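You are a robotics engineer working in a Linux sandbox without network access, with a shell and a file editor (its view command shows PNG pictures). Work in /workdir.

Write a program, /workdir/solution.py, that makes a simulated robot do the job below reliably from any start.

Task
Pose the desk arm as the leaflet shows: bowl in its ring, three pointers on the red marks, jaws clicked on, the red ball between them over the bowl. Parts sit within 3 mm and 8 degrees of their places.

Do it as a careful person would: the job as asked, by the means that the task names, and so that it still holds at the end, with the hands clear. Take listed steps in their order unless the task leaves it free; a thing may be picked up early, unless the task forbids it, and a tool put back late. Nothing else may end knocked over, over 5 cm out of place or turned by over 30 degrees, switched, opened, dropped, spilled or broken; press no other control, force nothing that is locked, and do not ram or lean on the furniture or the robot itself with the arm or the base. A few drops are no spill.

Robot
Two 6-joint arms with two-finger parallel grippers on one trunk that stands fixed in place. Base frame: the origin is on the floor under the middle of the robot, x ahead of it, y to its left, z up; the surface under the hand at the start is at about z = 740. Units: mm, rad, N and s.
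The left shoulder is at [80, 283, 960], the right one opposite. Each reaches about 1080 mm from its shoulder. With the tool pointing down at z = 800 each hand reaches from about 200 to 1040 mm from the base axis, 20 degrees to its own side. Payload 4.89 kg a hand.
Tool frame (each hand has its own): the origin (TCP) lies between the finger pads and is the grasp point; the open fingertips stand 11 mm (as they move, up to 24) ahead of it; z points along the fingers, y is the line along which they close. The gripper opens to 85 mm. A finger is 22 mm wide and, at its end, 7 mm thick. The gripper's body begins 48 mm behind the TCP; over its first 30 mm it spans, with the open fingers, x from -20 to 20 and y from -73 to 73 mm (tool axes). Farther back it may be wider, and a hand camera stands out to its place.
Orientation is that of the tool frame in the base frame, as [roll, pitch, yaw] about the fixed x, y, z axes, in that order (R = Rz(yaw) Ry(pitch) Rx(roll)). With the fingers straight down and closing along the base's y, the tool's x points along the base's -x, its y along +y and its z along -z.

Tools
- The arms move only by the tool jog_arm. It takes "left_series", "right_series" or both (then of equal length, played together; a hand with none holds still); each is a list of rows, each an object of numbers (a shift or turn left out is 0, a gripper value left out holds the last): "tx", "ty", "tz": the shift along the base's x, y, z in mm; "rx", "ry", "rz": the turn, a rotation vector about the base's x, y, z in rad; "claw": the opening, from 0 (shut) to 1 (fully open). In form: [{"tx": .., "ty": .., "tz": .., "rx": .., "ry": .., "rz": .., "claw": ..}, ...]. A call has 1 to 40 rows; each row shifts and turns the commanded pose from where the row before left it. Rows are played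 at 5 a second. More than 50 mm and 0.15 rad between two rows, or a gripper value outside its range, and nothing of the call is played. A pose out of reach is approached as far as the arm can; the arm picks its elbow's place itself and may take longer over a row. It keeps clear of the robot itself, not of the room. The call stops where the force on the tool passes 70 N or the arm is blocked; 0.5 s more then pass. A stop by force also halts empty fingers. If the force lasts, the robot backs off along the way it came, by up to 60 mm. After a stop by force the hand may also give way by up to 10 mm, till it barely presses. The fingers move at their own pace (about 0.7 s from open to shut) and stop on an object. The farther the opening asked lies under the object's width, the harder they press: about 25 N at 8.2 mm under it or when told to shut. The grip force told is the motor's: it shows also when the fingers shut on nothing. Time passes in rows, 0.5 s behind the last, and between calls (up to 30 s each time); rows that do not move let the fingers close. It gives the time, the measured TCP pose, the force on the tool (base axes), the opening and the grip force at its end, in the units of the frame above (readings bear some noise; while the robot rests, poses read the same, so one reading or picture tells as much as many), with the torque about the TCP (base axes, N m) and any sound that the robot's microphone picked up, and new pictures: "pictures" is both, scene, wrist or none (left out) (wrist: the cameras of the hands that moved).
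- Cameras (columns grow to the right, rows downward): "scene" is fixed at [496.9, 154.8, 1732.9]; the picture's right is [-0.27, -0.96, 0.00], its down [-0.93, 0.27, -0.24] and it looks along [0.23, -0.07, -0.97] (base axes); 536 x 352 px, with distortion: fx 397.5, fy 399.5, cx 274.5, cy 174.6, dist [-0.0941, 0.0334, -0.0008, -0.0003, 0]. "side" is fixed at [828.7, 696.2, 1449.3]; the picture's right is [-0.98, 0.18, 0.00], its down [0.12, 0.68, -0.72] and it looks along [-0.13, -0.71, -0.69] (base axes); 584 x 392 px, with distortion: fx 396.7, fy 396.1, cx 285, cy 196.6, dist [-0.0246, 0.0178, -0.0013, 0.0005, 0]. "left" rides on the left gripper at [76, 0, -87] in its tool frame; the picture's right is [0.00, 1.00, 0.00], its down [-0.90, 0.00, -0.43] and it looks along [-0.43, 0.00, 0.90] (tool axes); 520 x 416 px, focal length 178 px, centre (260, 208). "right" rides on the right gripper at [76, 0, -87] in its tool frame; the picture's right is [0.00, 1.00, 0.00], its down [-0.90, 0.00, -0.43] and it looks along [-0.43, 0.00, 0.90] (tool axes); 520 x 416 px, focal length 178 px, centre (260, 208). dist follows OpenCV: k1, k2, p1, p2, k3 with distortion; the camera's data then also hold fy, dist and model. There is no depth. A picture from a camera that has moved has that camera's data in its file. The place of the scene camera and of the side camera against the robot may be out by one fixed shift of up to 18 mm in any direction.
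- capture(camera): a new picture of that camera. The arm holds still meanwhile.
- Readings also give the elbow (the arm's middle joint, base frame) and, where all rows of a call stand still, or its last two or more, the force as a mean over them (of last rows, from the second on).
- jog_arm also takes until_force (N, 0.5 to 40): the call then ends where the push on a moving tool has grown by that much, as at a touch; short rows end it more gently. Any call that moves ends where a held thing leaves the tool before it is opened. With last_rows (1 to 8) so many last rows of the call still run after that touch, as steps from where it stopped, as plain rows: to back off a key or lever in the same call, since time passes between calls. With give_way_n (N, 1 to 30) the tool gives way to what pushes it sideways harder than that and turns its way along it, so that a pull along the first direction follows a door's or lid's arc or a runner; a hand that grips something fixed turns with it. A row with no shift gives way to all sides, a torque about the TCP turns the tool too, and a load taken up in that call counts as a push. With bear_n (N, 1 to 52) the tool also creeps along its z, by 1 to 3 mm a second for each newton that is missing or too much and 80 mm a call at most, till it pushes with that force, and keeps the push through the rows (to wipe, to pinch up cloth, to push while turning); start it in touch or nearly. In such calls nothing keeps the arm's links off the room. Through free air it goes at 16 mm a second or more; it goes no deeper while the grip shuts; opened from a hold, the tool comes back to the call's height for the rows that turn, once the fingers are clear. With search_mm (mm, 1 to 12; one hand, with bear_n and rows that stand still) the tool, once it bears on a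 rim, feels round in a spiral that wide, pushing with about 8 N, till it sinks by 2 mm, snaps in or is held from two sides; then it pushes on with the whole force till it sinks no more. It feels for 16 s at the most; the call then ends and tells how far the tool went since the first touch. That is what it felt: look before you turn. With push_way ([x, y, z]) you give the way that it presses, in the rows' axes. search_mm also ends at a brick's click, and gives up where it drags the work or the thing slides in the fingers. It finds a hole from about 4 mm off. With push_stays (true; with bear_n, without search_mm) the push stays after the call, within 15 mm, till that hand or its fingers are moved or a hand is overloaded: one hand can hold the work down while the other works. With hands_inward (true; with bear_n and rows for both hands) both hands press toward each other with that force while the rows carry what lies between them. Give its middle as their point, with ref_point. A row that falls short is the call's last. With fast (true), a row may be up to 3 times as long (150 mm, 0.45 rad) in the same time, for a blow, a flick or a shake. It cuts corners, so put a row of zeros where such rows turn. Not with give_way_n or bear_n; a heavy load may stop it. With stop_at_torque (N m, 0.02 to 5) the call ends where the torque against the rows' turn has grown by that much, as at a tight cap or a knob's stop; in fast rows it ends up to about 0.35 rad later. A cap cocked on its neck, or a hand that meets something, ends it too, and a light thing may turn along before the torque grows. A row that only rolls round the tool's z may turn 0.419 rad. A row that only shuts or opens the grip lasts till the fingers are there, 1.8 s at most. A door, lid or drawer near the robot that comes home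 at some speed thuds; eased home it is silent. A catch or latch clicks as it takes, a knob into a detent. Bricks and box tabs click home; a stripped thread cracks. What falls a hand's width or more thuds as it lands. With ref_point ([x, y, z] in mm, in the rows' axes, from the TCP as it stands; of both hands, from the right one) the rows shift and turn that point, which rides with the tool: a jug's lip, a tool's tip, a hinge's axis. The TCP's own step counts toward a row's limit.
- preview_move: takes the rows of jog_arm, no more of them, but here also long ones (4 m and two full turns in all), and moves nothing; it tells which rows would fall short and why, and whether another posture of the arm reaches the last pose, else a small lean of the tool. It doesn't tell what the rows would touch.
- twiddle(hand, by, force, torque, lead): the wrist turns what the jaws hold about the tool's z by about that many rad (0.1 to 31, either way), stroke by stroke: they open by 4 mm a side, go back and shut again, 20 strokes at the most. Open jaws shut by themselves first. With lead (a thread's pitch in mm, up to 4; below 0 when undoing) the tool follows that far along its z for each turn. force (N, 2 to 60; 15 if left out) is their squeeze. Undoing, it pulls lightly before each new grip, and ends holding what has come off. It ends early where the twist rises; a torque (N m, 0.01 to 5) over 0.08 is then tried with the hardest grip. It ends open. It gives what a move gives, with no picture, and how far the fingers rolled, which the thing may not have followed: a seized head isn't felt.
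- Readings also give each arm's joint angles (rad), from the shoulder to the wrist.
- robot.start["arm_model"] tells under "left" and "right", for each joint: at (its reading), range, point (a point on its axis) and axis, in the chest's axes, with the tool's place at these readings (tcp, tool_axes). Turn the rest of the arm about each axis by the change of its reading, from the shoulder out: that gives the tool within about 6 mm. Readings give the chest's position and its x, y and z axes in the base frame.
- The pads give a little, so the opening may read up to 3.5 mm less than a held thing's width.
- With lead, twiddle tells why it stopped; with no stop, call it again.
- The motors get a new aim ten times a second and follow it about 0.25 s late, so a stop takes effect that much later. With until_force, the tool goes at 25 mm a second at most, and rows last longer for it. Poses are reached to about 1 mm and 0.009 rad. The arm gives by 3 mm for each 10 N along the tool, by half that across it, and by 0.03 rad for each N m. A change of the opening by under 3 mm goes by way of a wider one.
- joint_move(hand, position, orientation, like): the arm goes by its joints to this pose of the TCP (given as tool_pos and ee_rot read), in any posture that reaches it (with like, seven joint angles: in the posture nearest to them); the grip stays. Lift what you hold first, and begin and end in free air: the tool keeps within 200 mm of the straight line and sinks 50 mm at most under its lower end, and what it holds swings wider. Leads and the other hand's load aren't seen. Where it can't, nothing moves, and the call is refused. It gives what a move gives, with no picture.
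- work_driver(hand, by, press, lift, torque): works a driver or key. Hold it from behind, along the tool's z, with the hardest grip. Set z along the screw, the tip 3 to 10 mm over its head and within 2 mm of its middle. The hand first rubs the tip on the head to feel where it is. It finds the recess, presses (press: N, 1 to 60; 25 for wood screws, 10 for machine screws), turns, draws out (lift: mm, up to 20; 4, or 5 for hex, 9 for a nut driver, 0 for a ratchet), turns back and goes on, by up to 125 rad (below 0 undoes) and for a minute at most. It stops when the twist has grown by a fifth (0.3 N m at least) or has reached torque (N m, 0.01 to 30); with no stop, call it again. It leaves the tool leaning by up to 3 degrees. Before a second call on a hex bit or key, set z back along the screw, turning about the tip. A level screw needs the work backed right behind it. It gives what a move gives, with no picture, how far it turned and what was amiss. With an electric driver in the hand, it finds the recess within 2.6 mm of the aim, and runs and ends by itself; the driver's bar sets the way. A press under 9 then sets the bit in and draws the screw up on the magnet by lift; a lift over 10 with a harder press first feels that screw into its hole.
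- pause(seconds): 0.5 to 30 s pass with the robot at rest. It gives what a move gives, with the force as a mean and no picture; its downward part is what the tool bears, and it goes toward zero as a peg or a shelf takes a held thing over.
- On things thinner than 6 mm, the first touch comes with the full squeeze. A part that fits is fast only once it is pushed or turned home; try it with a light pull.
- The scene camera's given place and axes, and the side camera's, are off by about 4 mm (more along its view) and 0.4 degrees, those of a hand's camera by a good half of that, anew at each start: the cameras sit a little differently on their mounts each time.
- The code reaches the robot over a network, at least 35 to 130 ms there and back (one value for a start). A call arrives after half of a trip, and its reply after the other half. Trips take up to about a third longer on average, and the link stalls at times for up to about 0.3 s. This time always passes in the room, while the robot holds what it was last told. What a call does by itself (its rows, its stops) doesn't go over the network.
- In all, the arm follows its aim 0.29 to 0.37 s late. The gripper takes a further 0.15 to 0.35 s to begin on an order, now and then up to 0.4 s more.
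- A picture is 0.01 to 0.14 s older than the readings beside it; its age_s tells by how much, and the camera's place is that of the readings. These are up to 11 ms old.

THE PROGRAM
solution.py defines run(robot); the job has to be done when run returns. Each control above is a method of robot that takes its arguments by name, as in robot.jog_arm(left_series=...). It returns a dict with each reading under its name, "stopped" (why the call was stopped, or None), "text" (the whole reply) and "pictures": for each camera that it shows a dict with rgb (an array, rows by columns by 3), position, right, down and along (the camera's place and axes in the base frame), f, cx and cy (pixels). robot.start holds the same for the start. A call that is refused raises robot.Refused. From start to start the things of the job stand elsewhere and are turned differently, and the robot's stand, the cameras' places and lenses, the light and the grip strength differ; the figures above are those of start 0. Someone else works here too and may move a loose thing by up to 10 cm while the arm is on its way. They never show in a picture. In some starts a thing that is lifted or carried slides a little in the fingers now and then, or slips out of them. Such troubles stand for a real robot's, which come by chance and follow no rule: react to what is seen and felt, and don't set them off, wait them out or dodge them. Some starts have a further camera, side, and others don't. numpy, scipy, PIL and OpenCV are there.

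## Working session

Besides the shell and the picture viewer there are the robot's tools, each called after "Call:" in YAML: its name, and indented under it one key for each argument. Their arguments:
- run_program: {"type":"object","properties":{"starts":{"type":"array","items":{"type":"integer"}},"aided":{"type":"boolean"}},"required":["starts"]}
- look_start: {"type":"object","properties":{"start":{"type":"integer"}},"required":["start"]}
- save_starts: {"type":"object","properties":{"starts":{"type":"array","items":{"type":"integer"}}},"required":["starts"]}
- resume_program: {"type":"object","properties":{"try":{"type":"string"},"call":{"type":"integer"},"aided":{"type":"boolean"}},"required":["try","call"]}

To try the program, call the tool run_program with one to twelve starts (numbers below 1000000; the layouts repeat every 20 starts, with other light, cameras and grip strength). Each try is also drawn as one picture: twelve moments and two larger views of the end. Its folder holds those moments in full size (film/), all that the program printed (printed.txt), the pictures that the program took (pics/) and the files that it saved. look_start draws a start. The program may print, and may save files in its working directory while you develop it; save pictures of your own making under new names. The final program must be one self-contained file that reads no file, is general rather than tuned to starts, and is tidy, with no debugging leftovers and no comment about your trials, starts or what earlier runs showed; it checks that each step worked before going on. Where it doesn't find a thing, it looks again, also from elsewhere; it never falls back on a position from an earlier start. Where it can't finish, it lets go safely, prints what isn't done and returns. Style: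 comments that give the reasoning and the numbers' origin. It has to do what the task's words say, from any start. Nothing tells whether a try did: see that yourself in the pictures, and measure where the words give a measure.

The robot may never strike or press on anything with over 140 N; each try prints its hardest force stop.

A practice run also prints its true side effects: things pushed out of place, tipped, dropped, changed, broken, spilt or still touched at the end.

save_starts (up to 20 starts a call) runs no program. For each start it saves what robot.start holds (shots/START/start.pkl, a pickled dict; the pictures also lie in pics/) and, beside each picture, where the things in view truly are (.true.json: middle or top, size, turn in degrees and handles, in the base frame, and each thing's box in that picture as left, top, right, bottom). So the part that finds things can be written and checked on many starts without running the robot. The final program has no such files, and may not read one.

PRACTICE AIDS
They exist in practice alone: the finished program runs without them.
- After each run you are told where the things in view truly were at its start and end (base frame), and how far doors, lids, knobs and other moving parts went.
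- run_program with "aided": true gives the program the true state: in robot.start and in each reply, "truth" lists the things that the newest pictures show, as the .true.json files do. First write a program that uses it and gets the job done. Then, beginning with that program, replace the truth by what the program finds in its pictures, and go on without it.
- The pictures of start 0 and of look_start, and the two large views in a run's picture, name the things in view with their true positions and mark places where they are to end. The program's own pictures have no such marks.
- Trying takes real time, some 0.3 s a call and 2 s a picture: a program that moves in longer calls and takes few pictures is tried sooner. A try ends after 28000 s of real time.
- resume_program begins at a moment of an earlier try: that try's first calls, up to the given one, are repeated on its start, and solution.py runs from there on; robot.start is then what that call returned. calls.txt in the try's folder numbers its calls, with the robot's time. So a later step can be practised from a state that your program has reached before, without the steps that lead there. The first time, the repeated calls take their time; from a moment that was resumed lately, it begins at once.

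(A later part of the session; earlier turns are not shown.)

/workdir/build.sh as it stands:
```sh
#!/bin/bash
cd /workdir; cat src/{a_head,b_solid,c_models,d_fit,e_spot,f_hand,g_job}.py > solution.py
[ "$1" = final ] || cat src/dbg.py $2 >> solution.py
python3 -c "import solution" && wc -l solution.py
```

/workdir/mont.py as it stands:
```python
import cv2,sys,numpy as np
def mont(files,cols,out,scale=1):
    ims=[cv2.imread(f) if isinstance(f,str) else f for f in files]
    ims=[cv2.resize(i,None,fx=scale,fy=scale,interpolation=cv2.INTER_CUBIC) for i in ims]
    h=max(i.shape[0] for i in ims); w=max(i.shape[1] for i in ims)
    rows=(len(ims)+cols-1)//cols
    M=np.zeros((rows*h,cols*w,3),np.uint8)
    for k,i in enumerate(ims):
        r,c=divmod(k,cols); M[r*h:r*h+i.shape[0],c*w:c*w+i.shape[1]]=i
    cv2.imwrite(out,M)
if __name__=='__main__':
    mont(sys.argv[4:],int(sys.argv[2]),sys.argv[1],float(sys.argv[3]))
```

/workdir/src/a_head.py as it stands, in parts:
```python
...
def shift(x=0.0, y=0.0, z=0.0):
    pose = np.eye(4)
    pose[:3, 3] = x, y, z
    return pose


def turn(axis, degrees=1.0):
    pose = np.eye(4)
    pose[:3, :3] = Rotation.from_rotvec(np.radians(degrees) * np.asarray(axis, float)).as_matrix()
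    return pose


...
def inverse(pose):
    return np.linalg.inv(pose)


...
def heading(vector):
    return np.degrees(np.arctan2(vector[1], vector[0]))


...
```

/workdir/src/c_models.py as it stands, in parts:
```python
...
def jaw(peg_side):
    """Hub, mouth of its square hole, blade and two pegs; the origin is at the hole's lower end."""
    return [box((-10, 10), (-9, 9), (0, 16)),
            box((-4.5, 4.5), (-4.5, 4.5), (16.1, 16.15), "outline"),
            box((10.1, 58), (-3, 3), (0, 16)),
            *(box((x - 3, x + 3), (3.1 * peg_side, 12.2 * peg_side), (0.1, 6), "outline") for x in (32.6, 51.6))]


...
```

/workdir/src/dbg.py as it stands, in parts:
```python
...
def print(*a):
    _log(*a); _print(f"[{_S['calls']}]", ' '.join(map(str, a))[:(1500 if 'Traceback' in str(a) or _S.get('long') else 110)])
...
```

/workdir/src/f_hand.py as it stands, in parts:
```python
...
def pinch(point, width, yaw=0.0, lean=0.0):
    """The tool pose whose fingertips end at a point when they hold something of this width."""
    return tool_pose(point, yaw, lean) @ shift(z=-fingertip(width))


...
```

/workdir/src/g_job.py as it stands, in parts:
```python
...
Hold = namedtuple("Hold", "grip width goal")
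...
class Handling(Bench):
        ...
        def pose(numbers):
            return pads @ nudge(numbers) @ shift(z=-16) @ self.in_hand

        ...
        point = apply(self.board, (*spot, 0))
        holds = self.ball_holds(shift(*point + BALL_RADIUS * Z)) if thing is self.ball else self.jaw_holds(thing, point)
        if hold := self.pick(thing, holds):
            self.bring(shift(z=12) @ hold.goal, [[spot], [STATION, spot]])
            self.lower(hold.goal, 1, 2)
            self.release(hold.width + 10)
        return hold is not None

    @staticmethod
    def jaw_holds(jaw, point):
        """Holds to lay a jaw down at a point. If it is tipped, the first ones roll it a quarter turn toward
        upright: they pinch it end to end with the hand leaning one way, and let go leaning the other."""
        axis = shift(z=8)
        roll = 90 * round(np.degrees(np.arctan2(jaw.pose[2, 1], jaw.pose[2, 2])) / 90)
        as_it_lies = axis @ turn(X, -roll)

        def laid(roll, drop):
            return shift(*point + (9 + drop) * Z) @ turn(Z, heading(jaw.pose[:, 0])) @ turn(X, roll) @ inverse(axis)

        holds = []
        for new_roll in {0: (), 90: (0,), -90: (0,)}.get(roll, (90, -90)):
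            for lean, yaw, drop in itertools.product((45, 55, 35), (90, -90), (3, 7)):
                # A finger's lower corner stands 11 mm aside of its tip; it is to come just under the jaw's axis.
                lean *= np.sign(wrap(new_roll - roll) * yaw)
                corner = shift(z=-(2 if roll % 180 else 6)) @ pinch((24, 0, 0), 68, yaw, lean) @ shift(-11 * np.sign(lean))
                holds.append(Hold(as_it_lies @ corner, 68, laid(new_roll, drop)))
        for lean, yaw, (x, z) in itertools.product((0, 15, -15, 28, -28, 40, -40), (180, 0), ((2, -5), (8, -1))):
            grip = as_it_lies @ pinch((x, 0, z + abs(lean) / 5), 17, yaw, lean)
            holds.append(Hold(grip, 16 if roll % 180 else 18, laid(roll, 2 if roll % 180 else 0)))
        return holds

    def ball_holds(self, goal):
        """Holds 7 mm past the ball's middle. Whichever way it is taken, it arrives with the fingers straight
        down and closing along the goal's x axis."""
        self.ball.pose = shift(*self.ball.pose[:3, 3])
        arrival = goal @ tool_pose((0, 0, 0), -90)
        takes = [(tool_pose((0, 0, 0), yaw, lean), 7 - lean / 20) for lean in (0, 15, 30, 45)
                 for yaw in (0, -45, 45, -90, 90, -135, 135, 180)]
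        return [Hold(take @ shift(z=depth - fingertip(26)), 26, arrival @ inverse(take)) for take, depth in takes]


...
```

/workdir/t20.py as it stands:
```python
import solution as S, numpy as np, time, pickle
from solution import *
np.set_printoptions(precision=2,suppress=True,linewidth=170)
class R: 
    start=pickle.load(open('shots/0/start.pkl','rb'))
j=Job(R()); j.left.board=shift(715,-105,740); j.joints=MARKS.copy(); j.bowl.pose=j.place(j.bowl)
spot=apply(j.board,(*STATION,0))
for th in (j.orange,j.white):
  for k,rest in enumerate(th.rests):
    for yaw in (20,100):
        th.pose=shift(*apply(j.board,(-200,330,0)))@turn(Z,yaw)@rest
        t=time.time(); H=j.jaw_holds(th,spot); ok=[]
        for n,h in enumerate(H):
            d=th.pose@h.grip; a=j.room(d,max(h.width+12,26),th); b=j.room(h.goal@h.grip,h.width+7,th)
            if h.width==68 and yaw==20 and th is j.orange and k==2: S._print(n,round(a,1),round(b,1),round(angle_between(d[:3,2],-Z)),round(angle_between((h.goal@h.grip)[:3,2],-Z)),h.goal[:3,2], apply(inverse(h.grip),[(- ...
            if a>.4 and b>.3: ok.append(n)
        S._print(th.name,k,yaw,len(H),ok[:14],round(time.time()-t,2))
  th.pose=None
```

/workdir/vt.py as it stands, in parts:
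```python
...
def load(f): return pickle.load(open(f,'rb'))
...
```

```bash
cd /workdir; python3 - <<'E'
import re
p='src/g_job.py'; s=open(p).read()
a=s.index('    @staticmethod\n    def jaw_holds'); b=s.index('    def ball_holds')
new='''    @staticmethod
    def jaw_holds(jaw, point):
        """Holds to lay a jaw down at a point. If it is tipped, the first ones roll it toward upright: they
        pinch it end to end with the hand leaning one way, and let go leaning the other way. The hand can
        lean 75 degrees in all; the jaw falls the rest of the quarter turn by itself."""
        axis = shift(z=8)
        roll = 90 * round(np.degrees(np.arctan2(jaw.pose[2, 1], jaw.pose[2, 2])) / 90)
        as_it_lies = axis @ turn(X, -roll)

        def laid(roll, height):
            return shift(*point + height * Z) @ turn(Z, heading(jaw.pose[:, 0])) @ turn(X, roll) @ inverse(axis)

        holds, senses = [], {0: (), 90: (-1,), -90: (1,)}.get(roll, (1, -1))
        for height, lean, sense, yaw in itertools.product((13, 16, 19), (38, 45, 30), senses, (90, -90)):
            # A finger's lower corner stands 11 mm aside of its tip; it is to come just under the jaw's axis.
            side = -sense * np.sign(yaw)
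            corner = pinch((24, 0, -2 if roll % 180 else -6), 68, yaw, side * lean) @ shift(-11 * side)
            holds.append(Hold(as_it_lies @ corner, 68, laid(roll + 75 * sense, height)))
        for lean, yaw, (x, z) in itertools.product((0, 15, -15, 28, -28, 40, -40), (180, 0), ((2, -5), (8, -1))):
            grip = as_it_lies @ pinch((x, 0, z + abs(lean) / 5), 17, yaw, lean)
            holds.append(Hold(grip, 16, laid(roll, 11)) if roll % 180 else Hold(grip, 18, laid(roll, 9)))
        return holds

'''
s=s[:a]+new+s[b:]
open(p,'w').write(s)
E
./build.sh; sed -i 's/and k==2:/and k in (1,2,3) and n<18:/' t20.py; python3 t20.py
```

```text
1299 solution.py
orange jaw 0 20 28 [0, 1, 2, 3, 4, 5, 6, 7, 8, 9, 10, 11, 12, 13] 0.41
orange jaw 0 100 28 [0, 1, 2, 3, 4, 5, 6, 7, 8, 9, 10, 11, 12, 13] 0.41
0 5.3 -24.7 38 37 [-0.33  0.91 -0.26] [ -7.31  34.    11.84  -7.31 -34.    11.84]
1 5.3 -24.7 38 37 [-0.33  0.91 -0.26] [  7.31 -34.    11.84   7.31  34.    11.84]
2 -12.4 -0.0 38 37 [ 0.33 -0.91 -0.26] [  7.31  34.    11.84   7.31 -34.    11.84]
3 5.3 -0.0 38 37 [ 0.33 -0.91 -0.26] [ -7.31 -34.    11.84  -7.31  34.    11.84]
4 5.0 -14.8 45 30 [-0.33  0.91 -0.26] [ -6.76  34.    12.32  -6.76 -34.    12.32]
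5 5.0 -12.7 45 30 [-0.33  0.91 -0.26] [  6.76 -34.    12.32   6.76  34.    12.32]
6 -7.8 2.3 45 30 [ 0.33 -0.91 -0.26] [  6.76  34.    12.32   6.76 -34.    12.32]
7 0.1 2.3 45 30 [ 0.33 -0.91 -0.26] [ -6.76 -34.    12.32  -6.76  34.    12.32]
8 5.6 -37.0 30 45 [-0.33  0.91 -0.26] [ -8.    34.    11.37  -8.   -34.    11.37]
9 5.6 -37.0 30 45 [-0.33  0.91 -0.26] [  8.   -34.    11.37   8.    34.    11.37]
10 -13.7 -2.6 30 45 [ 0.33 -0.91 -0.26] [  8.    34.    11.37   8.   -34.    11.37]
11 5.6 -2.6 30 45 [ 0.33 -0.91 -0.26] [ -8.   -34.    11.37  -8.    34.    11.37]
12 5.3 -23.0 38 37 [-0.33  0.91 -0.26] [ -7.31  34.    11.84  -7.31 -34.    11.84]
13 5.3 -23.0 38 37 [-0.33  0.91 -0.26] [  7.31 -34.    11.84   7.31  34.    11.84]
14 -12.4 3.0 38 37 [ 0.33 -0.91 -0.26] [  7.31  34.    11.84   7.31 -34.    11.84]
15 5.3 3.0 38 37 [ 0.33 -0.91 -0.26] [ -7.31 -34.    11.84  -7.31  34.    11.84]
16 5.0 -13.9 45 30 [-0.33  0.91 -0.26] [ -6.76  34.    12.32  -6.76 -34.    12.32]
17 5.0 -11.3 45 30 [-0.33  0.91 -0.26] [  6.76 -34.    12.32   6.76  34.    12.32]
orange jaw 1 20 64 [15, 23, 27, 35, 36, 37, 38, 39, 40, 41, 42, 43, 44, 45] 1.08
orange jaw 1 100 64 [4, 5, 6, 7, 12, 13, 14, 15, 16, 17, 18, 19, 20, 21] 1.04
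0 2.6 -23.7 39 37 [-0.09  0.24  0.97] [ -9.77  34.    14.99  -9.77 -34.    14.99]
1 2.6 -23.7 39 37 [-0.09  0.24  0.97] [  9.77 -34.    14.99   9.77  34.    14.99]
2 2.3 -15.3 45 30 [-0.09  0.24  0.97] [ -9.59  34.    15.15  -9.59 -34.    15.15]
3 2.3 -15.3 45 30 [-0.09  0.24  0.97] [  9.59 -34.    15.15   9.59  34.    15.15]
4 2.9 -35.9 31 45 [-0.09  0.24  0.97] [-10.    34.    14.83 -10.   -34.    14.83]
5 2.9 -35.9 31 45 [-0.09  0.24  0.97] [ 10.   -34.    14.83  10.    34.    14.83]
6 2.6 -21.3 39 37 [-0.09  0.24  0.97] [ -9.77  34.    14.99  -9.77 -34.    14.99]
7 2.6 -21.3 39 37 [-0.09  0.24  0.97] [  9.77 -34.    14.99   9.77  34.    14.99]
8 2.3 -13.9 45 30 [-0.09  0.24  0.97] [ -9.59  34.    15.15  -9.59 -34.    15.15]
9 2.3 -13.9 45 30 [-0.09  0.24  0.97] [  9.59 -34.    15.15   9.59  34.    15.15]
10 2.9 -34.1 31 45 [-0.09  0.24  0.97] [-10.    34.    14.83 -10.   -34.    14.83]
11 2.9 -34.1 31 45 [-0.09  0.24  0.97] [ 10.   -34.    14.83  10.    34.    14.83]
12 2.6 -18.9 39 37 [-0.09  0.24  0.97] [ -9.77  34.    14.99  -9.77 -34.    14.99]
13 2.6 -18.9 39 37 [-0.09  0.24  0.97] [  9.77 -34.    14.99   9.77  34.    14.99]
14 2.3 -11.2 45 30 [-0.09  0.24  0.97] [ -9.59  34.    15.15  -9.59 -34.    15.15]
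15 2.3 -11.0 45 30 [-0.09  0.24  0.97] [  9.59 -34.    15.15   9.59  34.    15.15]
16 2.9 -32.3 31 45 [-0.09  0.24  0.97] [-10.    34.    14.83 -10.   -34.    14.83]
17 2.9 -32.3 31 45 [-0.09  0.24  0.97] [ 10.   -34.    14.83  10.    34.    14.83]
orange jaw 2 20 46 [18, 19, 20, 21, 22, 23, 24, 25, 26, 27, 28, 29, 30, 31] 0.8
orange jaw 2 100 46 [0, 1, 2, 3, 6, 7, 8, 9, 10, 11, 12, 13, 14, 15] 0.69
0 -12.0 1.0 38 37 [ 0.09 -0.24  0.97] [  9.77  34.    14.99   9.77 -34.    14.99]
1 8.9 1.0 38 37 [ 0.09 -0.24  0.97] [ -9.77 -34.    14.99  -9.77  34.    14.99]
2 -11.7 3.4 45 30 [ 0.09 -0.24  0.97] [  9.59  34.    15.15   9.59 -34.    15.15]
3 5.3 3.4 45 30 [ 0.09 -0.24  0.97] [ -9.59 -34.    15.15  -9.59  34.    15.15]
4 -12.0 -1.5 30 45 [ 0.09 -0.24  0.97] [ 10.    34.    14.83  10.   -34.    14.83]
5 9.2 -1.5 30 45 [ 0.09 -0.24  0.97] [-10.   -34.    14.83 -10.    34.    14.83]
6 -12.0 4.0 38 37 [ 0.09 -0.24  0.97] [  9.77  34.    14.99   9.77 -34.    14.99]
7 8.9 4.0 38 37 [ 0.09 -0.24  0.97] [ -9.77 -34.    14.99  -9.77  34.    14.99]
8 -11.7 6.4 45 30 [ 0.09 -0.24  0.97] [  9.59  34.    15.15   9.59 -34.    15.15]
9 5.3 6.4 45 30 [ 0.09 -0.24  0.97] [ -9.59 -34.    15.15  -9.59  34.    15.15]
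10 -12.0 1.5 30 45 [ 0.09 -0.24  0.97] [ 10.    34.    14.83  10.   -34.    14.83]
11 9.2 1.5 30 45 [ 0.09 -0.24  0.97] [-10.   -34.    14.83 -10.    34.    14.83]
12 -12.0 7.0 38 37 [ 0.09 -0.24  0.97] [  9.77  34.    14.99   9.77 -34.    14.99]
13 8.9 7.0 38 37 [ 0.09 -0.24  0.97] [ -9.77 -34.    14.99  -9.77  34.    14.99]
14 -11.7 9.4 45 30 [ 0.09 -0.24  0.97] [  9.59  34.    15.15   9.59 -34.    15.15]
15 5.3 9.4 45 30 [ 0.09 -0.24  0.97] [ -9.59 -34.    15.15  -9.59  34.    15.15]
16 -12.0 4.5 30 45 [ 0.09 -0.24  0.97] [ 10.    34.    14.83  10.   -34.    14.83]
17 9.2 4.5 30 45 [ 0.09 -0.24  0.97] [-10.   -34.    14.83 -10.    34.    14.83]
orange jaw 3 20 46 [1, 3, 7, 9, 11, 13, 15, 17, 18, 19, 20, 21, 22, 23] 0.8
orange jaw 3 100 46 [0, 1, 2, 3, 6, 7, 8, 9, 10, 11, 12, 13, 14, 15] 0.63
white jaw 0 20 28 [0, 1, 2, 3, 4, 5, 6, 7, 8, 9, 10, 11, 12, 13] 0.35
white jaw 0 100 28 [0, 1, 2, 3, 4, 5, 6, 7, 8, 9, 10, 11, 12, 13] 0.39
white jaw 1 20 64 [15, 23, 27, 35, 36, 37, 38, 39, 40, 41, 42, 43, 44, 45] 0.91
white jaw 1 100 64 [4, 5, 6, 7, 12, 13, 14, 15, 16, 17, 18, 19, 20, 21] 0.8
white jaw 2 20 46 [1, 7, 11, 13, 17, 18, 19, 20, 21, 22, 23, 24, 25, 26] 0.66
white jaw 2 100 46 [0, 1, 2, 3, 6, 7, 8, 9, 10, 11, 12, 13, 14, 15] 0.63
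white jaw 3 20 46 [18, 19, 20, 21, 22, 23, 24, 25, 26, 27, 28, 29, 30, 31] 0.89
white jaw 3 100 46 [0, 1, 2, 3, 6, 7, 8, 9, 10, 11, 12, 13, 14, 15] 0.97
```

```bash
cd /workdir; python3 - <<'E'
p='src/g_job.py'; s=open(p).read()
s=s.replace('''        def laid(roll, height):
            return shift(*point + height * Z) @ turn(Z, heading(jaw.pose[:, 0])) @ turn(X, roll) @ inverse(axis)
''','''        def laid(roll, height):
            # Lying across the robot's front, it leaves the hand room to lean either way.
            across = turn(Z, np.copysign(90, jaw.pose[1, 0]))
            return shift(*point + height * Z) @ across @ turn(X, roll) @ inverse(axis)
''')
s=s.replace("itertools.product((13, 16, 19), (38, 45, 30), senses, (90, -90))","itertools.product((14, 17), (38, 45, 30), senses, (90, -90))")
open(p,'w').write(s)
E
./build.sh; sed -i 's/and k in (1,2,3) and n<18:/and k in ():/; s/for yaw in (20,100)/for yaw in (-60,20,100)/' t20.py; python3 t20.py
```

```text
1301 solution.py
orange jaw 0 -60 28 [0, 1, 2, 3, 4, 5, 6, 7, 8, 9, 10, 11, 14, 15] 0.44
orange jaw 0 20 28 [0, 1, 2, 3, 4, 5, 6, 7, 8, 9, 10, 11, 12, 13] 0.44
orange jaw 0 100 28 [0, 1, 2, 3, 4, 5, 6, 7, 8, 9, 10, 11, 12, 13] 0.54
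orange jaw 1 -60 52 [0, 1, 4, 5, 12, 13, 16, 17, 20, 21, 24, 25, 26, 27] 0.95
orange jaw 1 20 52 [0, 1, 3, 4, 5, 12, 13, 15, 16, 17, 20, 21, 23, 24] 1.1
orange jaw 1 100 52 [0, 1, 2, 3, 4, 5, 6, 7, 12, 13, 14, 15, 16, 17] 0.99
orange jaw 2 -60 40 [0, 1, 2, 3, 6, 7, 8, 9, 10, 11, 12, 13, 14, 15] 0.65
orange jaw 2 20 40 [0, 1, 2, 3, 6, 7, 8, 9, 10, 11, 12, 13, 14, 15] 0.65
orange jaw 2 100 40 [0, 1, 2, 3, 6, 7, 8, 9, 10, 11, 12, 13, 14, 15] 0.6
orange jaw 3 -60 40 [12, 13, 14, 15, 16, 17, 18, 19, 20, 21, 22, 23, 26, 27] 0.7
orange jaw 3 20 40 [1, 3, 7, 9, 11, 12, 13, 14, 15, 16, 17, 18, 19, 20] 0.7
orange jaw 3 100 40 [0, 1, 2, 3, 6, 7, 8, 9, 10, 11, 12, 13, 14, 15] 0.99
white jaw 0 -60 28 [0, 1, 2, 3, 4, 5, 6, 7, 8, 9, 10, 11, 14, 15] 0.68
white jaw 0 20 28 [0, 1, 2, 3, 4, 5, 6, 7, 8, 9, 10, 11, 12, 13] 0.61
white jaw 0 100 28 [0, 1, 2, 3, 4, 5, 6, 7, 8, 9, 10, 11, 12, 13] 0.69
white jaw 1 -60 52 [0, 1, 4, 5, 12, 13, 16, 17, 20, 21, 24, 25, 26, 27] 1.26
white jaw 1 20 52 [0, 1, 3, 4, 5, 12, 13, 15, 16, 17, 20, 21, 23, 24] 1.01
white jaw 1 100 52 [0, 1, 2, 3, 4, 5, 6, 7, 12, 13, 14, 15, 16, 17] 1.09
white jaw 2 -60 40 [12, 13, 14, 15, 18, 19, 20, 21, 22, 23, 26, 27, 28, 29] 1.0
white jaw 2 20 40 [1, 7, 11, 12, 13, 14, 15, 16, 17, 18, 19, 20, 21, 22] 0.98
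white jaw 2 100 40 [0, 1, 2, 3, 6, 7, 8, 9, 10, 11, 12, 13, 14, 15] 0.86
white jaw 3 -60 40 [0, 1, 2, 3, 6, 7, 8, 9, 10, 11, 12, 13, 14, 15] 0.94
white jaw 3 20 40 [0, 1, 2, 3, 6, 7, 8, 9, 10, 11, 12, 13, 14, 15] 0.89
white jaw 3 100 40 [0, 1, 2, 3, 6, 7, 8, 9, 10, 11, 12, 13, 14, 15] 1.33
```

Call:
run_program:
  starts: [11,19,1,2,12,16,10,14]
  aided: true

```text
start 11: the program ran to its end; ended at 781 s after 499 calls; force stops 0; side effects: none; picture: runs/013_start11/film.png
truly, at the start (base frame, mm): target bowl middle [820.0, -425.0, 778.0], turned -81.0 degrees; red trial ball middle [915.0, 155.0, 758.0], turned 90.0 degrees; orange jaw middle [652.0, 40.0, 748.0], turned 115.0 degrees; white jaw middle [765.0, 137.0, 748.0], turned 110.0 degrees; arm turntable middle [814.0, -204.0, 794.0], turned to -30.0 degrees (shut -60.0, open 75.0); green bus lead middle [803.0, 451.0, 743.0]; upper arm link middle [851.0, -141.0, 810.0], turned to -0.0 degrees (shut -5.0, open 100.0); green trial ball middle [915.0, 205.0, 758.0], turned 90.0 degrees; green bus plug middle [904.0, 424.0, 747.0], turned -90.0 degrees; green bus plug middle [904.0, 476.0, 747.0], turned -90.0 degrees; yellow trial ball middle [915.0, 105.0, 758.0], turned 90.0 degrees; white bus lead middle [803.0, 581.0, 743.0]; forearm link middle [892.0, -71.0, 809.0], turned to 0.0 degrees (shut -20.0, open 90.0)
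truly, at the end (base frame, mm): target bowl middle [763.0, -12.0, 786.0], turned -93.0 degrees; red trial ball middle [915.0, 155.0, 758.0], turned 90.0 degrees; orange jaw middle [652.0, 40.0, 748.0], turned 115.0 degrees; white jaw middle [765.0, 137.0, 748.0], turned 110.0 degrees
truly, parts that move: arm turntable turns from -60 (shut) to 75 (open) degrees: -30 at the start, -30.1 to 15.9 on the way, 14.8 at the end; upper arm link turns from -5 (shut) to 100 (open) degrees: -0 at the start, -0.1 to 45.9 on the way, 45 at the end; forearm link turns from -20 (shut) to 90 (open) degrees: 0 at the start, -2 to 46.2 on the way, 44.9 at the end
[46] Trouble: the bowl does not sit right in the fingers
[233] Trouble: the board was not found
[257] Trouble: the board was not found
[281] Trouble: the board was not found
[305] Trouble: the board was not found
[329] Trouble: the board was not found
[353] Trouble: the board was not found
[377] Trouble: the board was not found
[401] Trouble: the board was not found
[425] Trouble: the board was not found
[449] Trouble: the board was not found
[473] Trouble: the board was not found
[497] Trouble: the board was not found
[497] Not done: the orange jaw onto the desk arm
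[499] real 763 cpu 198 pics 123

start 19: the program ran to its end; ended at 550 s after 373 calls; force stops 0; side effects: none; picture: runs/013_start19/film.png
truly, at the start (base frame, mm): target bowl middle [817.0, -335.0, 778.0], turned 128.0 degrees; red trial ball middle [915.0, 255.0, 758.0], turned 90.0 degrees; orange jaw middle [753.0, 250.0, 748.0], turned 128.0 degrees; white jaw middle [847.0, 221.0, 748.0], turned 130.0 degrees; arm turntable middle [814.0, -105.0, 794.0], turned to -30.0 degrees (shut -60.0, open 75.0); upper arm link middle [851.0, -41.0, 810.0], turned to -0.0 degrees (shut -5.0, open 100.0); green trial ball middle [915.0, 305.0, 758.0], turned 90.0 degrees; yellow trial ball middle [915.0, 205.0, 758.0], turned 90.0 degrees; forearm link middle [892.0, 29.0, 809.0], turned to 0.0 degrees (shut -20.0, open 90.0); green bus lead middle [803.0, 550.0, 743.0]
truly, at the end (base frame, mm): target bowl middle [765.0, 88.0, 786.0], turned 128.0 degrees; red trial ball middle [763.0, 87.0, 888.0], turned 107.0 degrees; orange jaw middle [751.0, 65.0, 881.0], turned 135.0 degrees; white jaw middle [785.0, 73.0, 881.0], turned 135.0 degrees
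truly, parts that move: arm turntable turns from -60 (shut) to 75 (open) degrees: -30 at the start, -30.5 to 15.5 on the way, 15.2 at the end; upper arm link turns from -5 (shut) to 100 (open) degrees: -0 at the start, -0 to 45.3 on the way, 44.6 at the end; forearm link turns from -20 (shut) to 90 (open) degrees: 0 at the start, -1.7 to 45.8 on the way, 44.8 at the end
[373] real 418 cpu 54 pics 81

start 1: the program ran to its end; ended at 505 s after 303 calls; force stops 0; side effects: none; picture: runs/013_start1/film.png
truly, at the start (base frame, mm): target bowl middle [812.0, -354.0, 778.0], turned 159.0 degrees; red trial ball middle [915.0, 205.0, 758.0], turned 90.0 degrees; orange jaw middle [722.0, 201.0, 748.0], turned 109.0 degrees; white jaw middle [846.0, 198.0, 748.0], turned 137.0 degrees; arm turntable middle [814.0, -155.0, 794.0], turned to -30.0 degrees (shut -60.0, open 75.0); upper arm link middle [851.0, -91.0, 810.0], turned to -0.0 degrees (shut -5.0, open 100.0); forearm link middle [892.0, -21.0, 809.0], turned to 0.0 degrees (shut -20.0, open 90.0); green bus lead middle [803.0, 500.0, 743.0]; green trial ball middle [915.0, 255.0, 758.0], turned 90.0 degrees; green bus plug middle [904.0, 474.0, 747.0], turned -90.0 degrees; yellow trial ball middle [915.0, 155.0, 758.0], turned 90.0 degrees
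truly, at the end (base frame, mm): target bowl middle [764.0, 37.0, 786.0], turned 159.0 degrees; red trial ball middle [915.0, 205.0, 758.0], turned 90.0 degrees; orange jaw middle [722.0, 201.0, 748.0], turned 109.0 degrees; white jaw middle [846.0, 198.0, 748.0], turned 137.0 degrees
truly, parts that move: arm turntable turns from -60 (shut) to 75 (open) degrees: -30 at the start, -30.3 to 15.4 on the way, 15.3 at the end; upper arm link turns from -5 (shut) to 100 (open) degrees: -0 at the start, -0.1 to 44.8 on the way, 44.6 at the end; forearm link turns from -20 (shut) to 90 (open) degrees: 0 at the start, -1.9 to 44.7 on the way, 44.7 at the end
[147] Trouble: the board was not found
[161] Trouble: the board was not found
[175] Trouble: the board was not found
[189] Trouble: the board was not found
[203] Trouble: the board was not found
[217] Trouble: the board was not found
[231] Trouble: the board was not found
[245] Trouble: the board was not found
[259] Trouble: the board was not found
[273] Trouble: the board was not found
[287] Trouble: the board was not found
[301] Trouble: the board was not found
[301] Not done: the orange jaw onto the desk arm
[303] real 569 cpu 170 pics 79

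start 2: the program ran to its end; ended at 592 s after 389 calls; force stops 0; side effects: none; picture: runs/013_start2/film.png
truly, at the start (base frame, mm): target bowl middle [745.0, -269.0, 778.0], turned 94.0 degrees; red trial ball middle [915.0, 305.0, 758.0], turned 90.0 degrees; orange jaw middle [637.0, 216.0, 748.0], turned 111.0 degrees; white jaw middle [837.0, 308.0, 748.0], turned 104.0 degrees; arm turntable middle [814.0, -55.0, 794.0], turned to -30.0 degrees (shut -60.0, open 75.0); upper arm link middle [851.0, 9.0, 810.0], turned to -0.0 degrees (shut -5.0, open 100.0)
truly, at the end (base frame, mm): target bowl middle [765.0, 138.0, 786.0], turned 92.0 degrees; red trial ball middle [764.0, 137.0, 890.0], turned 105.0 degrees; orange jaw middle [751.0, 114.0, 883.0], turned 135.0 degrees; white jaw middle [785.0, 122.0, 883.0], turned 135.0 degrees
truly, parts that move: arm turntable turns from -60 (shut) to 75 (open) degrees: -30 at the start, -30.2 to 15.7 on the way, 15 at the end; upper arm link turns from -5 (shut) to 100 (open) degrees: -0 at the start, -0 to 45.6 on the way, 45.2 at the end; forearm link turns from -20 (shut) to 90 (open) degrees: 0 at the start, -1.3 to 45.6 on the way, 44.9 at the end
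[389] real 448 cpu 59 pics 86

start 12: the program ran to its end; ended at 810 s after 415 calls; force stops 0; side effects: none; picture: runs/013_start12/film.png
truly, at the start (base frame, mm): target bowl middle [694.0, -457.0, 778.0], turned 85.0 degrees; red trial ball middle [865.0, 155.0, 758.0], turned 90.0 degrees; orange jaw middle [587.0, 41.0, 748.0], turned 107.0 degrees; white jaw middle [794.0, 131.0, 748.0], turned 124.0 degrees; arm turntable middle [764.0, -205.0, 794.0], turned to -30.0 degrees (shut -60.0, open 75.0); upper arm link middle [801.0, -141.0, 810.0], turned to -0.0 degrees (shut -5.0, open 100.0); forearm link middle [842.0, -71.0, 809.0], turned to 0.0 degrees (shut -20.0, open 90.0); white bus lead middle [753.0, 580.0, 743.0]
truly, at the end (base frame, mm): target bowl middle [714.0, -14.0, 786.0], turned 90.0 degrees; red trial ball middle [865.0, 155.0, 758.0], turned 90.0 degrees; orange jaw middle [587.0, 41.0, 748.0], turned 107.0 degrees; white jaw middle [794.0, 131.0, 748.0], turned 124.0 degrees
truly, parts that move: arm turntable turns from -60 (shut) to 75 (open) degrees: -30 at the start, -30.2 to 16.2 on the way, 15.2 at the end; upper arm link turns from -5 (shut) to 100 (open) degrees: -0 at the start, -0.1 to 46.2 on the way, 45 at the end; forearm link turns from -20 (shut) to 90 (open) degrees: 0 at the start, -1.3 to 47.3 on the way, 45.3 at the end
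[211] Trouble: the board was not found
[228] Trouble: the board was not found
[248] Trouble: the board was not found
[265] Trouble: the board was not found
[282] Trouble: the board was not found
[299] Trouble: the board was not found
[319] Trouble: the board was not found
[339] Trouble: the board was not found
[356] Trouble: the board was not found
[376] Trouble: the board was not found
[393] Trouble: the board was not found
[413] Trouble: the board was not found
[413] Not done: the orange jaw onto the desk arm
[415] real 736 cpu 189 pics 115

start 16: the program ran to its end; ended at 591 s after 354 calls; force stops 0; side effects: none; picture: runs/013_start16/film.png
truly, at the start (base frame, mm): target bowl middle [590.0, -205.0, 778.0], turned 80.0 degrees; red trial ball middle [815.0, 305.0, 758.0], turned 90.0 degrees; orange jaw middle [536.0, 218.0, 748.0], turned 90.0 degrees; white jaw middle [729.0, 271.0, 748.0], turned 132.0 degrees; arm turntable middle [714.0, -54.0, 794.0], turned to -30.0 degrees (shut -60.0, open 75.0); upper arm link middle [751.0, 9.0, 810.0], turned to -0.0 degrees (shut -5.0, open 100.0); green trial ball middle [815.0, 355.0, 758.0], turned 90.0 degrees; yellow trial ball middle [815.0, 255.0, 758.0], turned 90.0 degrees; forearm link middle [792.0, 79.0, 809.0], turned to 0.0 degrees (shut -20.0, open 90.0); green bus lead middle [703.0, 601.0, 743.0]; green bus plug middle [804.0, 574.0, 747.0], turned -90.0 degrees; leaflet middle [1003.0, 238.0, 873.0], turned -87.0 degrees
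truly, at the end (base frame, mm): target bowl middle [662.0, 139.0, 786.0], turned 82.0 degrees; red trial ball middle [663.0, 137.0, 890.0], turned 105.0 degrees; orange jaw middle [651.0, 115.0, 882.0], turned 135.0 degrees; white jaw middle [685.0, 123.0, 882.0], turned 135.0 degrees
truly, parts that move: arm turntable turns from -60 (shut) to 75 (open) degrees: -30 at the start, -30.1 to 15.3 on the way, 15.2 at the end; upper arm link turns from -5 (shut) to 100 (open) degrees: -0 at the start, -0 to 45.5 on the way, 44.8 at the end; forearm link turns from -20 (shut) to 90 (open) degrees: 0 at the start, -1.5 to 46.2 on the way, 44.5 at the end
[354] real 505 cpu 82 pics 85

start 10: the program ran to its end; ended at 611 s after 361 calls; force stops 0; side effects: none; picture: runs/013_start10/film.png
truly, at the start (base frame, mm): target bowl middle [745.0, -301.0, 778.0], turned 122.0 degrees; red trial ball middle [815.0, 255.0, 758.0], turned 90.0 degrees; orange jaw middle [611.0, 232.0, 748.0], turned 106.0 degrees; white jaw middle [723.0, 261.0, 748.0], turned 112.0 degrees; arm turntable middle [714.0, -105.0, 794.0], turned to -30.0 degrees (shut -60.0, open 75.0); upper arm link middle [751.0, -41.0, 810.0], turned to -0.0 degrees (shut -5.0, open 100.0); green trial ball middle [815.0, 305.0, 758.0], turned 90.0 degrees; yellow trial ball middle [815.0, 205.0, 758.0], turned 90.0 degrees; green bus lead middle [703.0, 550.0, 743.0]; forearm link middle [792.0, 29.0, 809.0], turned to 0.0 degrees (shut -20.0, open 90.0); green bus plug middle [804.0, 524.0, 747.0], turned -90.0 degrees
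truly, at the end (base frame, mm): target bowl middle [664.0, 87.0, 786.0], turned 122.0 degrees; red trial ball middle [663.0, 87.0, 889.0], turned 106.0 degrees; orange jaw middle [650.0, 64.0, 882.0], turned 136.0 degrees; white jaw middle [684.0, 73.0, 882.0], turned 135.0 degrees
truly, parts that move: arm turntable turns from -60 (shut) to 75 (open) degrees: -30 at the start, -30.3 to 15.7 on the way, 15.3 at the end; upper arm link turns from -5 (shut) to 100 (open) degrees: -0 at the start, -0 to 45.5 on the way, 45 at the end; forearm link turns from -20 (shut) to 90 (open) degrees: 0 at the start, -1.3 to 45.6 on the way, 45 at the end
[361] real 455 cpu 51 pics 82

start 14: the program ran to its end; ended at 601 s after 356 calls; force stops 0; side effects: none; picture: runs/013_start14/film.png
truly, at the start (base frame, mm): target bowl middle [733.0, -291.0, 778.0], turned -9.0 degrees; red trial ball middle [715.0, 205.0, 758.0], turned 90.0 degrees; orange jaw middle [447.0, 129.0, 748.0], turned 104.0 degrees; white jaw middle [584.0, 174.0, 748.0], turned 120.0 degrees; arm turntable middle [614.0, -155.0, 794.0], turned to -30.0 degrees (shut -60.0, open 75.0); upper arm link middle [651.0, -91.0, 810.0], turned to -0.0 degrees (shut -5.0, open 100.0); forearm link middle [692.0, -21.0, 809.0], turned to 0.0 degrees (shut -20.0, open 90.0); green trial ball middle [715.0, 255.0, 758.0], turned 90.0 degrees; yellow trial ball middle [715.0, 155.0, 758.0], turned 90.0 degrees; green bus lead middle [603.0, 500.0, 743.0]; green bus plug middle [704.0, 474.0, 747.0], turned -90.0 degrees; green bus plug middle [704.0, 526.0, 747.0], turned -90.0 degrees
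truly, at the end (base frame, mm): target bowl middle [564.0, 37.0, 786.0], turned -13.0 degrees; red trial ball middle [715.0, 205.0, 758.0], turned 90.0 degrees; orange jaw middle [447.0, 129.0, 748.0], turned 104.0 degrees; white jaw middle [584.0, 174.0, 748.0], turned 120.0 degrees; green bus lead middle [603.0, 500.0, 743.0]; white bus lead middle [603.0, 630.0, 743.0]
truly, parts that move: arm turntable turns from -60 (shut) to 75 (open) degrees: -30 at the start, -30.3 to 15.6 on the way, 14.8 at the end; upper arm link turns from -5 (shut) to 100 (open) degrees: -0 at the start, -0.1 to 45.5 on the way, 45.4 at the end; forearm link turns from -20 (shut) to 90 (open) degrees: 0 at the start, -1.6 to 46.2 on the way, 46 at the end
[34] Trouble: the bowl is no longer where it was seen
[58] Trouble: the right hand ended 242 mm from its aim: stopped in row 18 (right hand): the held thing left the too
[185] Trouble: the board was not found
[202] Trouble: the board was not found
[216] Trouble: the board was not found
[233] Trouble: the board was not found
[247] Trouble: the board was not found
[264] Trouble: the board was not found
[281] Trouble: the board was not found
[298] Trouble: the board was not found
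[312] Trouble: the board was not found
[326] Trouble: the board was not found
[340] Trouble: the board was not found
[354] Trouble: the board was not found
[354] Not done: the orange jaw onto the desk arm
[356] real 645 cpu 183 pics 96
```

```bash
cd /workdir; for s in 1 14 11; do echo == $s; grep -n -E "calibrate|board_guesses|Trouble|STATE" runs/013_start$s/log.txt | sed -n 1,22p | cut -c1-230; done
```

```text
== 1
1:[0 t0] STATE bowl_placed 
2:[6 t8]   fit board_guesses [0] [-0.47 -0.69 -0.04] 0.93 
3:[22 t34]   fit calibrate [1, 2, 3, 4, 5] [  0.07   0.24   3.4    0.06  -0.03  -0.12   0.02  -0.86   0.83   0.15 -30.02   0.25   0.57] 0.96 [-30.0, -0.0, 0.0]
4:[22 t34] calibrate True right [ 815.54 -155.55  740.83] rpy [0.  0.  0.1]
8:[31 t48] STATE move_bowl 
12:[43 t68] STATE bring 
14:[45 t75] STATE check_hold 
17:[47 t77] STATE check_hold 
22:[65 t101] STATE bowl_placed 
26:[71 t111] STATE arm_posed 
29:[80 t121] STATE pose_arm 
45:[120 t182] STATE arm_posed 
48:[126 t190] STATE seated orange jaw
49:[134 t205] calibrate False left 
50:[137 t208]   fit board_guesses [31] [-3.21 -1.43  0.2 ] 0.45 
51:[137 t208]   fit board_guesses [31] [-6.08 -7.46 -0.79] 0.20 
52:[137 t208]   fit board_guesses [31] [ 1.61  1.44 -1.72] 0.30 
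53:[140 t213]   fit board_guesses [32] [ 1.39  4.66 -2.04] 0.42 
54:[140 t213]   fit board_guesses [32] [2.37 1.9  1.05] 0.06 
55:[140 t213]   fit board_guesses [32] [ 3.07  2.43 -0.4 ] 0.31 
56:[143 t219]   fit board_guesses [33] [-6.25  3.7   1.21] 0.41 
57:[143 t219]   fit board_guesses [33] [10.15 -5.96  2.  ] 0.35 
== 14
1:[0 t0] STATE bowl_placed 
2:[6 t8]   fit board_guesses [0] [-0.12  0.36  0.08] 0.92 
3:[21 t35]   fit calibrate [1, 2, 3, 4, 5] [ -1.15   0.06  -6.29   0.03   0.11   0.14  -3.97  -1.68   0.33   0.   -29.95   0.3    0.68] 0.94 [-30.0, -0.0, 0.0]
4:[21 t35] calibrate True right [ 615.91 -155.33  740.33] rpy [0.  0.  0.1]
8:[30 t49] STATE move_bowl 
10:[34 t58] Trouble: the bowl is no longer where it was seen
11:[36 t62] STATE bowl_placed 
19:[48 t83] STATE move_bowl 
23:[56 t98] STATE bring 
25:[58 t103] Trouble: the right hand ended 242 mm from its aim: stopped in row 18 (right hand): the held thing left the tool; the commanded pose is now the measured one
26:[60 t106] STATE bowl_placed 
34:[72 t128] STATE move_bowl 
38:[84 t148] STATE bring 
40:[86 t154] STATE check_hold 
45:[88 t155] STATE check_hold 
50:[103 t176] STATE bowl_placed 
54:[109 t186] STATE arm_posed 
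57:[115 t196] STATE pose_arm 
79:[160 t262] STATE arm_posed 
82:[166 t271] STATE seated orange jaw
83:[172 t284] calibrate False left 
84:[175 t287]   fit board_guesses [48] [-2.78  0.25 -0.65] 0.47 
== 11
1:[0 t0] STATE bowl_placed 
2:[6 t10]   fit board_guesses [0] [-2.09 -1.56 -0.12] 0.95 
3:[22 t37]   fit calibrate [1, 2, 3, 4, 5] [ -1.41   2.97  -1.57  -0.16  -0.25  -0.14   5.    -4.12   0.58   0.03 -30.07   0.09   0.38] 0.93 [-30.0, -0.0, 0.0]
4:[22 t37] calibrate True right [ 814.9  -203.7   740.58] rpy [ 0.   0.  -0.1]
8:[31 t52] STATE move_bowl 
12:[43 t73] STATE bring 
14:[45 t81] STATE check_hold 
31:[46 t81] Trouble: the bowl does not sit right in the fingers
33:[49 t88] STATE bowl_placed 
41:[61 t109] STATE move_bowl 
45:[73 t131] STATE bring 
47:[75 t134] STATE check_hold 
50:[77 t135] STATE check_hold 
56:[100 t170] STATE bowl_placed 
60:[106 t180] STATE arm_posed 
63:[115 t191] STATE pose_arm 
89:[175 t279] STATE arm_posed 
92:[181 t287] STATE pose_arm 
98:[196 t313] STATE arm_posed 
101:[202 t322] STATE seated orange jaw
102:[210 t337] calibrate False left 
103:[213 t340]   fit board_guesses [51] [ -6.86 -11.65   0.84] 0.31 
```

```bash
cd /workdir; sed -n 8,50p runs/013_start11/log.txt | cut -c1-220; sed -n 63,101p runs/013_start11/log.txt | cut -c1-200; cat dev.py
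```

```text
[31 t52] STATE move_bowl 
[35 t61]   fit check_still_there [9] [ 0.29  0.04  0.43  0.01 -0.21  0.  ] 0.79 
[37 t64]   fit check_still_there [10] [ 0.09 -0.09  0.9   0.23 -0.5   0.  ] 0.85 
[43 t73] pick bowl  [ -0.36 -42.45  84.03] rpy [-179.9  -15.3  -89.9] op 5.3
[43 t73] STATE bring 
[45 t81] bring  
[45 t81] STATE check_hold 
[46 t81]   fit check_hold [11] [-2.74 -0.01 -0.33 -1.67  1.25 -1.32] 0.28 
[46 t81]   fit check_hold [11] [-0.32  0.01  0.17 -0.27 -0.07  0.08] 0.11 
[46 t81]   fit check_hold [11] [  4.16   1.37   5.37  -2.12 -10.13   3.46] 0.28 
[46 t81]   fit check_hold [11] [-0.53 -0.04  4.46  0.24  1.29 -0.48] 0.23 
[46 t81]   fit check_hold [11] [ 6.32  0.98 -0.91 -1.58 -2.25  0.89] 0.34 
[46 t81]   fit check_hold [11] [ 6.47  0.59 -0.65 -0.06 -0.28  0.2 ] 0.22 
[46 t81]   fit check_hold [11] [-7.09 -0.06  0.36 -1.44 -2.01 -0.95] 0.29 
[46 t81]   fit check_hold [11] [-5.42 -0.1  -0.05 -0.4  -0.29  0.06] 0.15 
[46 t81]   fit check_hold [11] [-0.17  0.04 -1.26 -2.   11.44 -0.05] 0.22 
[46 t81]   fit check_hold [11] [-0.38 -0.   -0.37 -0.24 10.32  0.05] 0.14 
[46 t81]   fit check_hold [11] [ -1.63  -0.21  -0.38  -0.05 -11.95  -0.57] 0.15 
[46 t81]   fit check_hold [11] [  0.17   0.    -0.52   0.24 -11.45   0.01] 0.15 
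[46 t81]   fit check_hold [11] [-0.02  0.85 -3.83 -1.11 16.31  1.25] 0.21 
[46 t81]   fit check_hold [11] [-0.21 -0.06 -1.01 -0.1  21.54  0.07] 0.13 
[46 t81]   fit check_hold [11] [ -1.     0.03   1.04  -0.67 -16.06  -0.78] 0.14 
[46 t81]   fit check_hold [11] [ -0.3    0.37   0.47   0.22 -21.26  -0.02] 0.15 
[46 t81] Trouble: the bowl does not sit right in the fingers
[47 t84]     jog_arm stopped in row 3 (right hand): the force on the tool changed by as much as was asked; the commanded pose now lies on the row's line, as far along as the tool got []
[49 t88] STATE bowl_placed 
[55 t98]   fit examine [12, 13] [-2.8   3.09  6.04  2.18  0.25  0.  ] 0.15 
[55 t98]   fit examine [12, 13] [ 1.04  1.54  1.3   1.95 -1.71 -0.  ] 0.11 
[55 t98]   fit examine [12, 13] [ 1.33 10.02  4.41  8.07 -1.22  0.  ] 0.87 
[61 t109]   fit examine [14, 15] [-1.16  0.68  0.57  0.49  1.05  0.  ] 0.90 
[61 t109] examine bowl True [765.37 -59.84 753.05] rpy [ 8.6 -0.2  0.1] | rel [  1.65 -48.32   4.48] rpy [ 8.6 -0.2  0.2] | true [765.0, -66.0, 791.0] -99.0 9
[61 t109] examine bowl True [765.37 -59.84 753.05] rpy [ 8.6 -0.2  0.1] | rel [  1.65 -48.32   4.48] rpy [ 8.6 -0.2  0.2] | true [765.0, -66.0, 791.0] -99.0 9
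[61 t109] bowl_placed False 
[61 t109] STATE move_bowl 
[65 t119]   fit check_still_there [16] [-0.49 -0.8   0.09 -0.01 -0.12 -0.  ] 0.94 
[67 t122]   fit check_still_there [17] [-0.16 -0.75  0.13 -0.04 -0.08 -0.  ] 0.87 
[73 t131] pick bowl  [ -0.47 -43.12  83.8 ] rpy [-179.9  -14.9  -90. ] op 5.2
[73 t131] STATE bring 
[75 t134] bring  
[75 t134] STATE check_hold 
[76 t134]   fit check_hold [18] [ 0.05  1.11 -2.46 -1.58  0.62 -0.89] 0.86 
[76 t134] check_hold  [ -0.35 -40.13  82.5 ] rpy [179.5 -16.5 -90.8] op 5.2
[77 t135] STATE check_hold 
[115 t191] STATE pose_arm 
[133 t221]   fit read_joints [24] [-30.1   14.37  -1.35] 0.84 [-30.1, 14.1, -1.8]
[135 t224]   fit read_joints [25] [-30.25  29.85  -1.  ] 0.81 [-30.1, 29.5, -2.0]
[137 t228]   fit read_joints [26] [-29.82  44.2   -1.02] 0.81 [-29.7, 43.8, -2.0]
[137 t228] lead  right [-29.82  44.2   -1.02] F [ -2.5  -2.5 -14.8] M [-0.06 -0.18 -0.22]
[139 t231]   fit read_joints [27] [-29.83  43.96  11.57] 0.90 [-29.8, 43.9, 11.3]
[141 t235]   fit read_joints [28] [-29.9   44.15  25.89] 0.90 [-29.8, 44.0, 25.6]
[143 t238]   fit read_joints [29] [-30.09  43.9   38.65] 0.91 [-29.8, 44.0, 38.7]
[145 t241]   fit read_joints [30] [-29.94  43.89  42.21] 0.88 [-29.7, 44.0, 42.1]
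[147 t243]   fit read_joints [31] [-29.92  43.86  42.53] 0.88 [-29.7, 44.1, 42.5]
[149 t246]   fit read_joints [32] [-29.97  44.25  42.97] 0.88 [-29.7, 44.4, 42.8]
[151 t248]   fit read_joints [33] [-29.71  44.51  43.26] 0.88 [-29.5, 44.6, 43.1]
[153 t250]   fit read_joints [34] [-29.88  44.66  43.72] 0.89 [-29.7, 44.8, 43.7]
[155 t251]   fit read_joints [35] [-30.07  44.91  44.63] 0.90 [-29.8, 45.0, 44.4]
[155 t251] lead  right [-30.07  44.91  44.63] F [ 3.9  6.5 -8.3] M [ 1.05 -0.39 -0.13]
[157 t255]   fit read_joints [36] [-13.91  45.51  45.39] 0.86 [-13.6, 45.6, 45.1]
[159 t258]   fit read_joints [37] [ 2.49 45.84 45.93] 0.86 [2.5, 45.8, 45.6]
[161 t262]   fit read_joints [38] [15.   45.85 46.48] 0.87 [15.1, 45.9, 46.0]
[163 t264]   fit read_joints [39] [15.12 45.95 46.63] 0.87 [15.2, 45.9, 46.1]
[165 t266]   fit read_joints [40] [15.11 45.88 46.59] 0.86 [15.2, 45.8, 46.2]
[167 t267]   fit read_joints [41] [15.14 45.86 46.65] 0.85 [15.2, 45.8, 46.1]
[169 t269]   fit read_joints [42] [15.16 45.76 46.66] 0.88 [15.2, 45.7, 46.1]
[171 t271]   fit read_joints [43] [14.86 45.63 46.6 ] 0.87 [15.1, 45.5, 46.1]
[173 t273]   fit read_joints [44] [14.88 45.32 46.39] 0.85 [15.1, 45.3, 46.0]
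[173 t273] lead  right [14.88 45.32 46.39] F [ 1.6 -6.1  3.4] M [-0.44 -0.11  0.07]
[175 t279] pose_arm  
[175 t279] STATE arm_posed 
[181 t287]   fit read_joints [45, 46] [16.07 45.72 44.97] 0.86 [15.9, 45.5, 44.8]
[181 t287] arm_posed False 
[181 t287] STATE pose_arm 
[192 t307] lead  right [16.07 45.72 44.97] F [ 1.9 -3.2  0.2] M [-0.31  0.41  0.02]
[192 t307] lead  right [16.07 45.72 44.97] F [ 1.9 -3.2  0.2] M [-0.31  0.41  0.02]
[194 t308]   fit read_joints [47] [14.93 45.22 44.95] 0.92 [14.8, 45.0, 44.8]
[194 t308] lead  right [14.93 45.22 44.95] F [-0.7 -4.3 -0.9] M [ 0.32 -0.5   0.04]
[196 t313] pose_arm  
[196 t313] STATE arm_posed 
[202 t322]   fit read_joints [48, 49] [14.91 45.07 44.99] 0.84 [14.8, 45.0, 44.9]
[202 t322] arm_posed True 
[202 t322] STATE seated orange jaw
for f in ('a_head','b_solid','c_models','d_fit','e_spot','f_hand'): exec(open(f'/workdir/src/{f}.py').read())
import pickle,glob,json,time
from mont import mont
np.set_printoptions(precision=2,suppress=True,linewidth=170)
def mkview(f,mount=None):
    p=pickle.load(open(f,'rb')); T=np.eye(4); T[:3,:3]=p['R']; T[:3,3]=p['p']; return View(p,T,p['opening'],p.get('mount',np.zeros(6)) if mount is None else mount)
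def overlay(view,scene,camera=None,s=3,crop=None,fitted=None):
    camera=view.camera if camera is None else camera
    e=Edges(view,camera,scene,fitted or len(scene),2)
    im=cv2.resize((255*(view.rgb.clip(0,255)/255)**.7).astype(np.uint8)[...,::-1].copy(),None,fx=s,fy=s,interpolation=cv2.INTER_CUBIC)
    px=e.found-e.offset[:,None]*e.normal
    for p,o,w in zip(px,e.offset,e.weight):
        c=(0,255,0) if abs(o)<.5 and w>.15 else (0,255,255) if abs(o)<1 and w>.15 else (0,0,255) if w>.15 else (255,0,255)
        cv2.circle(im,tuple(int(v) for v in ((p+.5)*s-.5)*16),16,c,-1,cv2.LINE_AA,4)
    if crop: im=im[crop[1]*s:crop[3]*s,crop[0]*s:crop[2]*s]
    return im
def truths(s):
    t=json.load(open(glob.glob(f'/workdir/shots/{s%20}/pics/*scene.true.json')[0])); t=t if isinstance(t,list) else t['things']
    return {o['name']:o for o in t}
```

```bash
cd /workdir; cat mont.py; python3 - <<'E'
from dev import *
ims=[]
for n in (10,11,12,18):
    p=pickle.load(open(f'runs/013_start11/v{n:03d}.pkl','rb')); ims.append(p['rgb'][...,::-1].copy())
    print(n,p['p'],p['opening'],{k:(v.get('centre'),v.get('yaw'),v.get('tilt')) for k,v in p['truth'].items() if 'bowl' in k})
cv2.imwrite('v/a.png',np.vstack([np.hstack(ims[:2]),np.hstack(ims[2:])]))
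E
sed -n 40,52p runs/013_start11/calls.txt | cut -c1-250
```

```text
import cv2,sys,numpy as np
def mont(files,cols,out,scale=1):
    ims=[cv2.imread(f) if isinstance(f,str) else f for f in files]
    ims=[cv2.resize(i,None,fx=scale,fy=scale,interpolation=cv2.INTER_CUBIC) for i in ims]
    h=max(i.shape[0] for i in ims); w=max(i.shape[1] for i in ims)
    rows=(len(ims)+cols-1)//cols
    M=np.zeros((rows*h,cols*w,3),np.uint8)
    for k,i in enumerate(ims):
        r,c=divmod(k,cols); M[r*h:r*h+i.shape[0],c*w:c*w+i.shape[1]]=i
    cv2.imwrite(out,M)
if __name__=='__main__':
    mont(sys.argv[4:],int(sys.argv[2]),sys.argv[1],float(sys.argv[3]))
10 [ 756.2 -424.6  809.1] 25.8 {'target bowl': ([820.0, -425.0, 778.0], -81.0, 0)}
11 [699.5  -9.8 839.9] 3.2 {'target bowl': ([767.0, -37.0, 797.0], -100.0, 29)}
12 [751.3 -11.2 981.8] 20.1 {'target bowl': ([765.0, -66.0, 791.0], -99.0, 9)}
18 [700.7 -11.8 837.2] 5.2 {'target bowl': ([762.0, -11.0, 805.0], -98.0, 1)}
40 68.6 s jog_arm
41 70.0 s jog_arm
42 71.4 s jog_arm
43 73.4 s jog_arm
44 73.7 s preview_move
45 81.1 s jog_arm
46 81.2 s capture
47 83.8 s jog_arm
48 85.7 s jog_arm
49 87.9 s jog_arm
50 88.1 s preview_move
51 93.0 s jog_arm
52 93.1 s capture
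```

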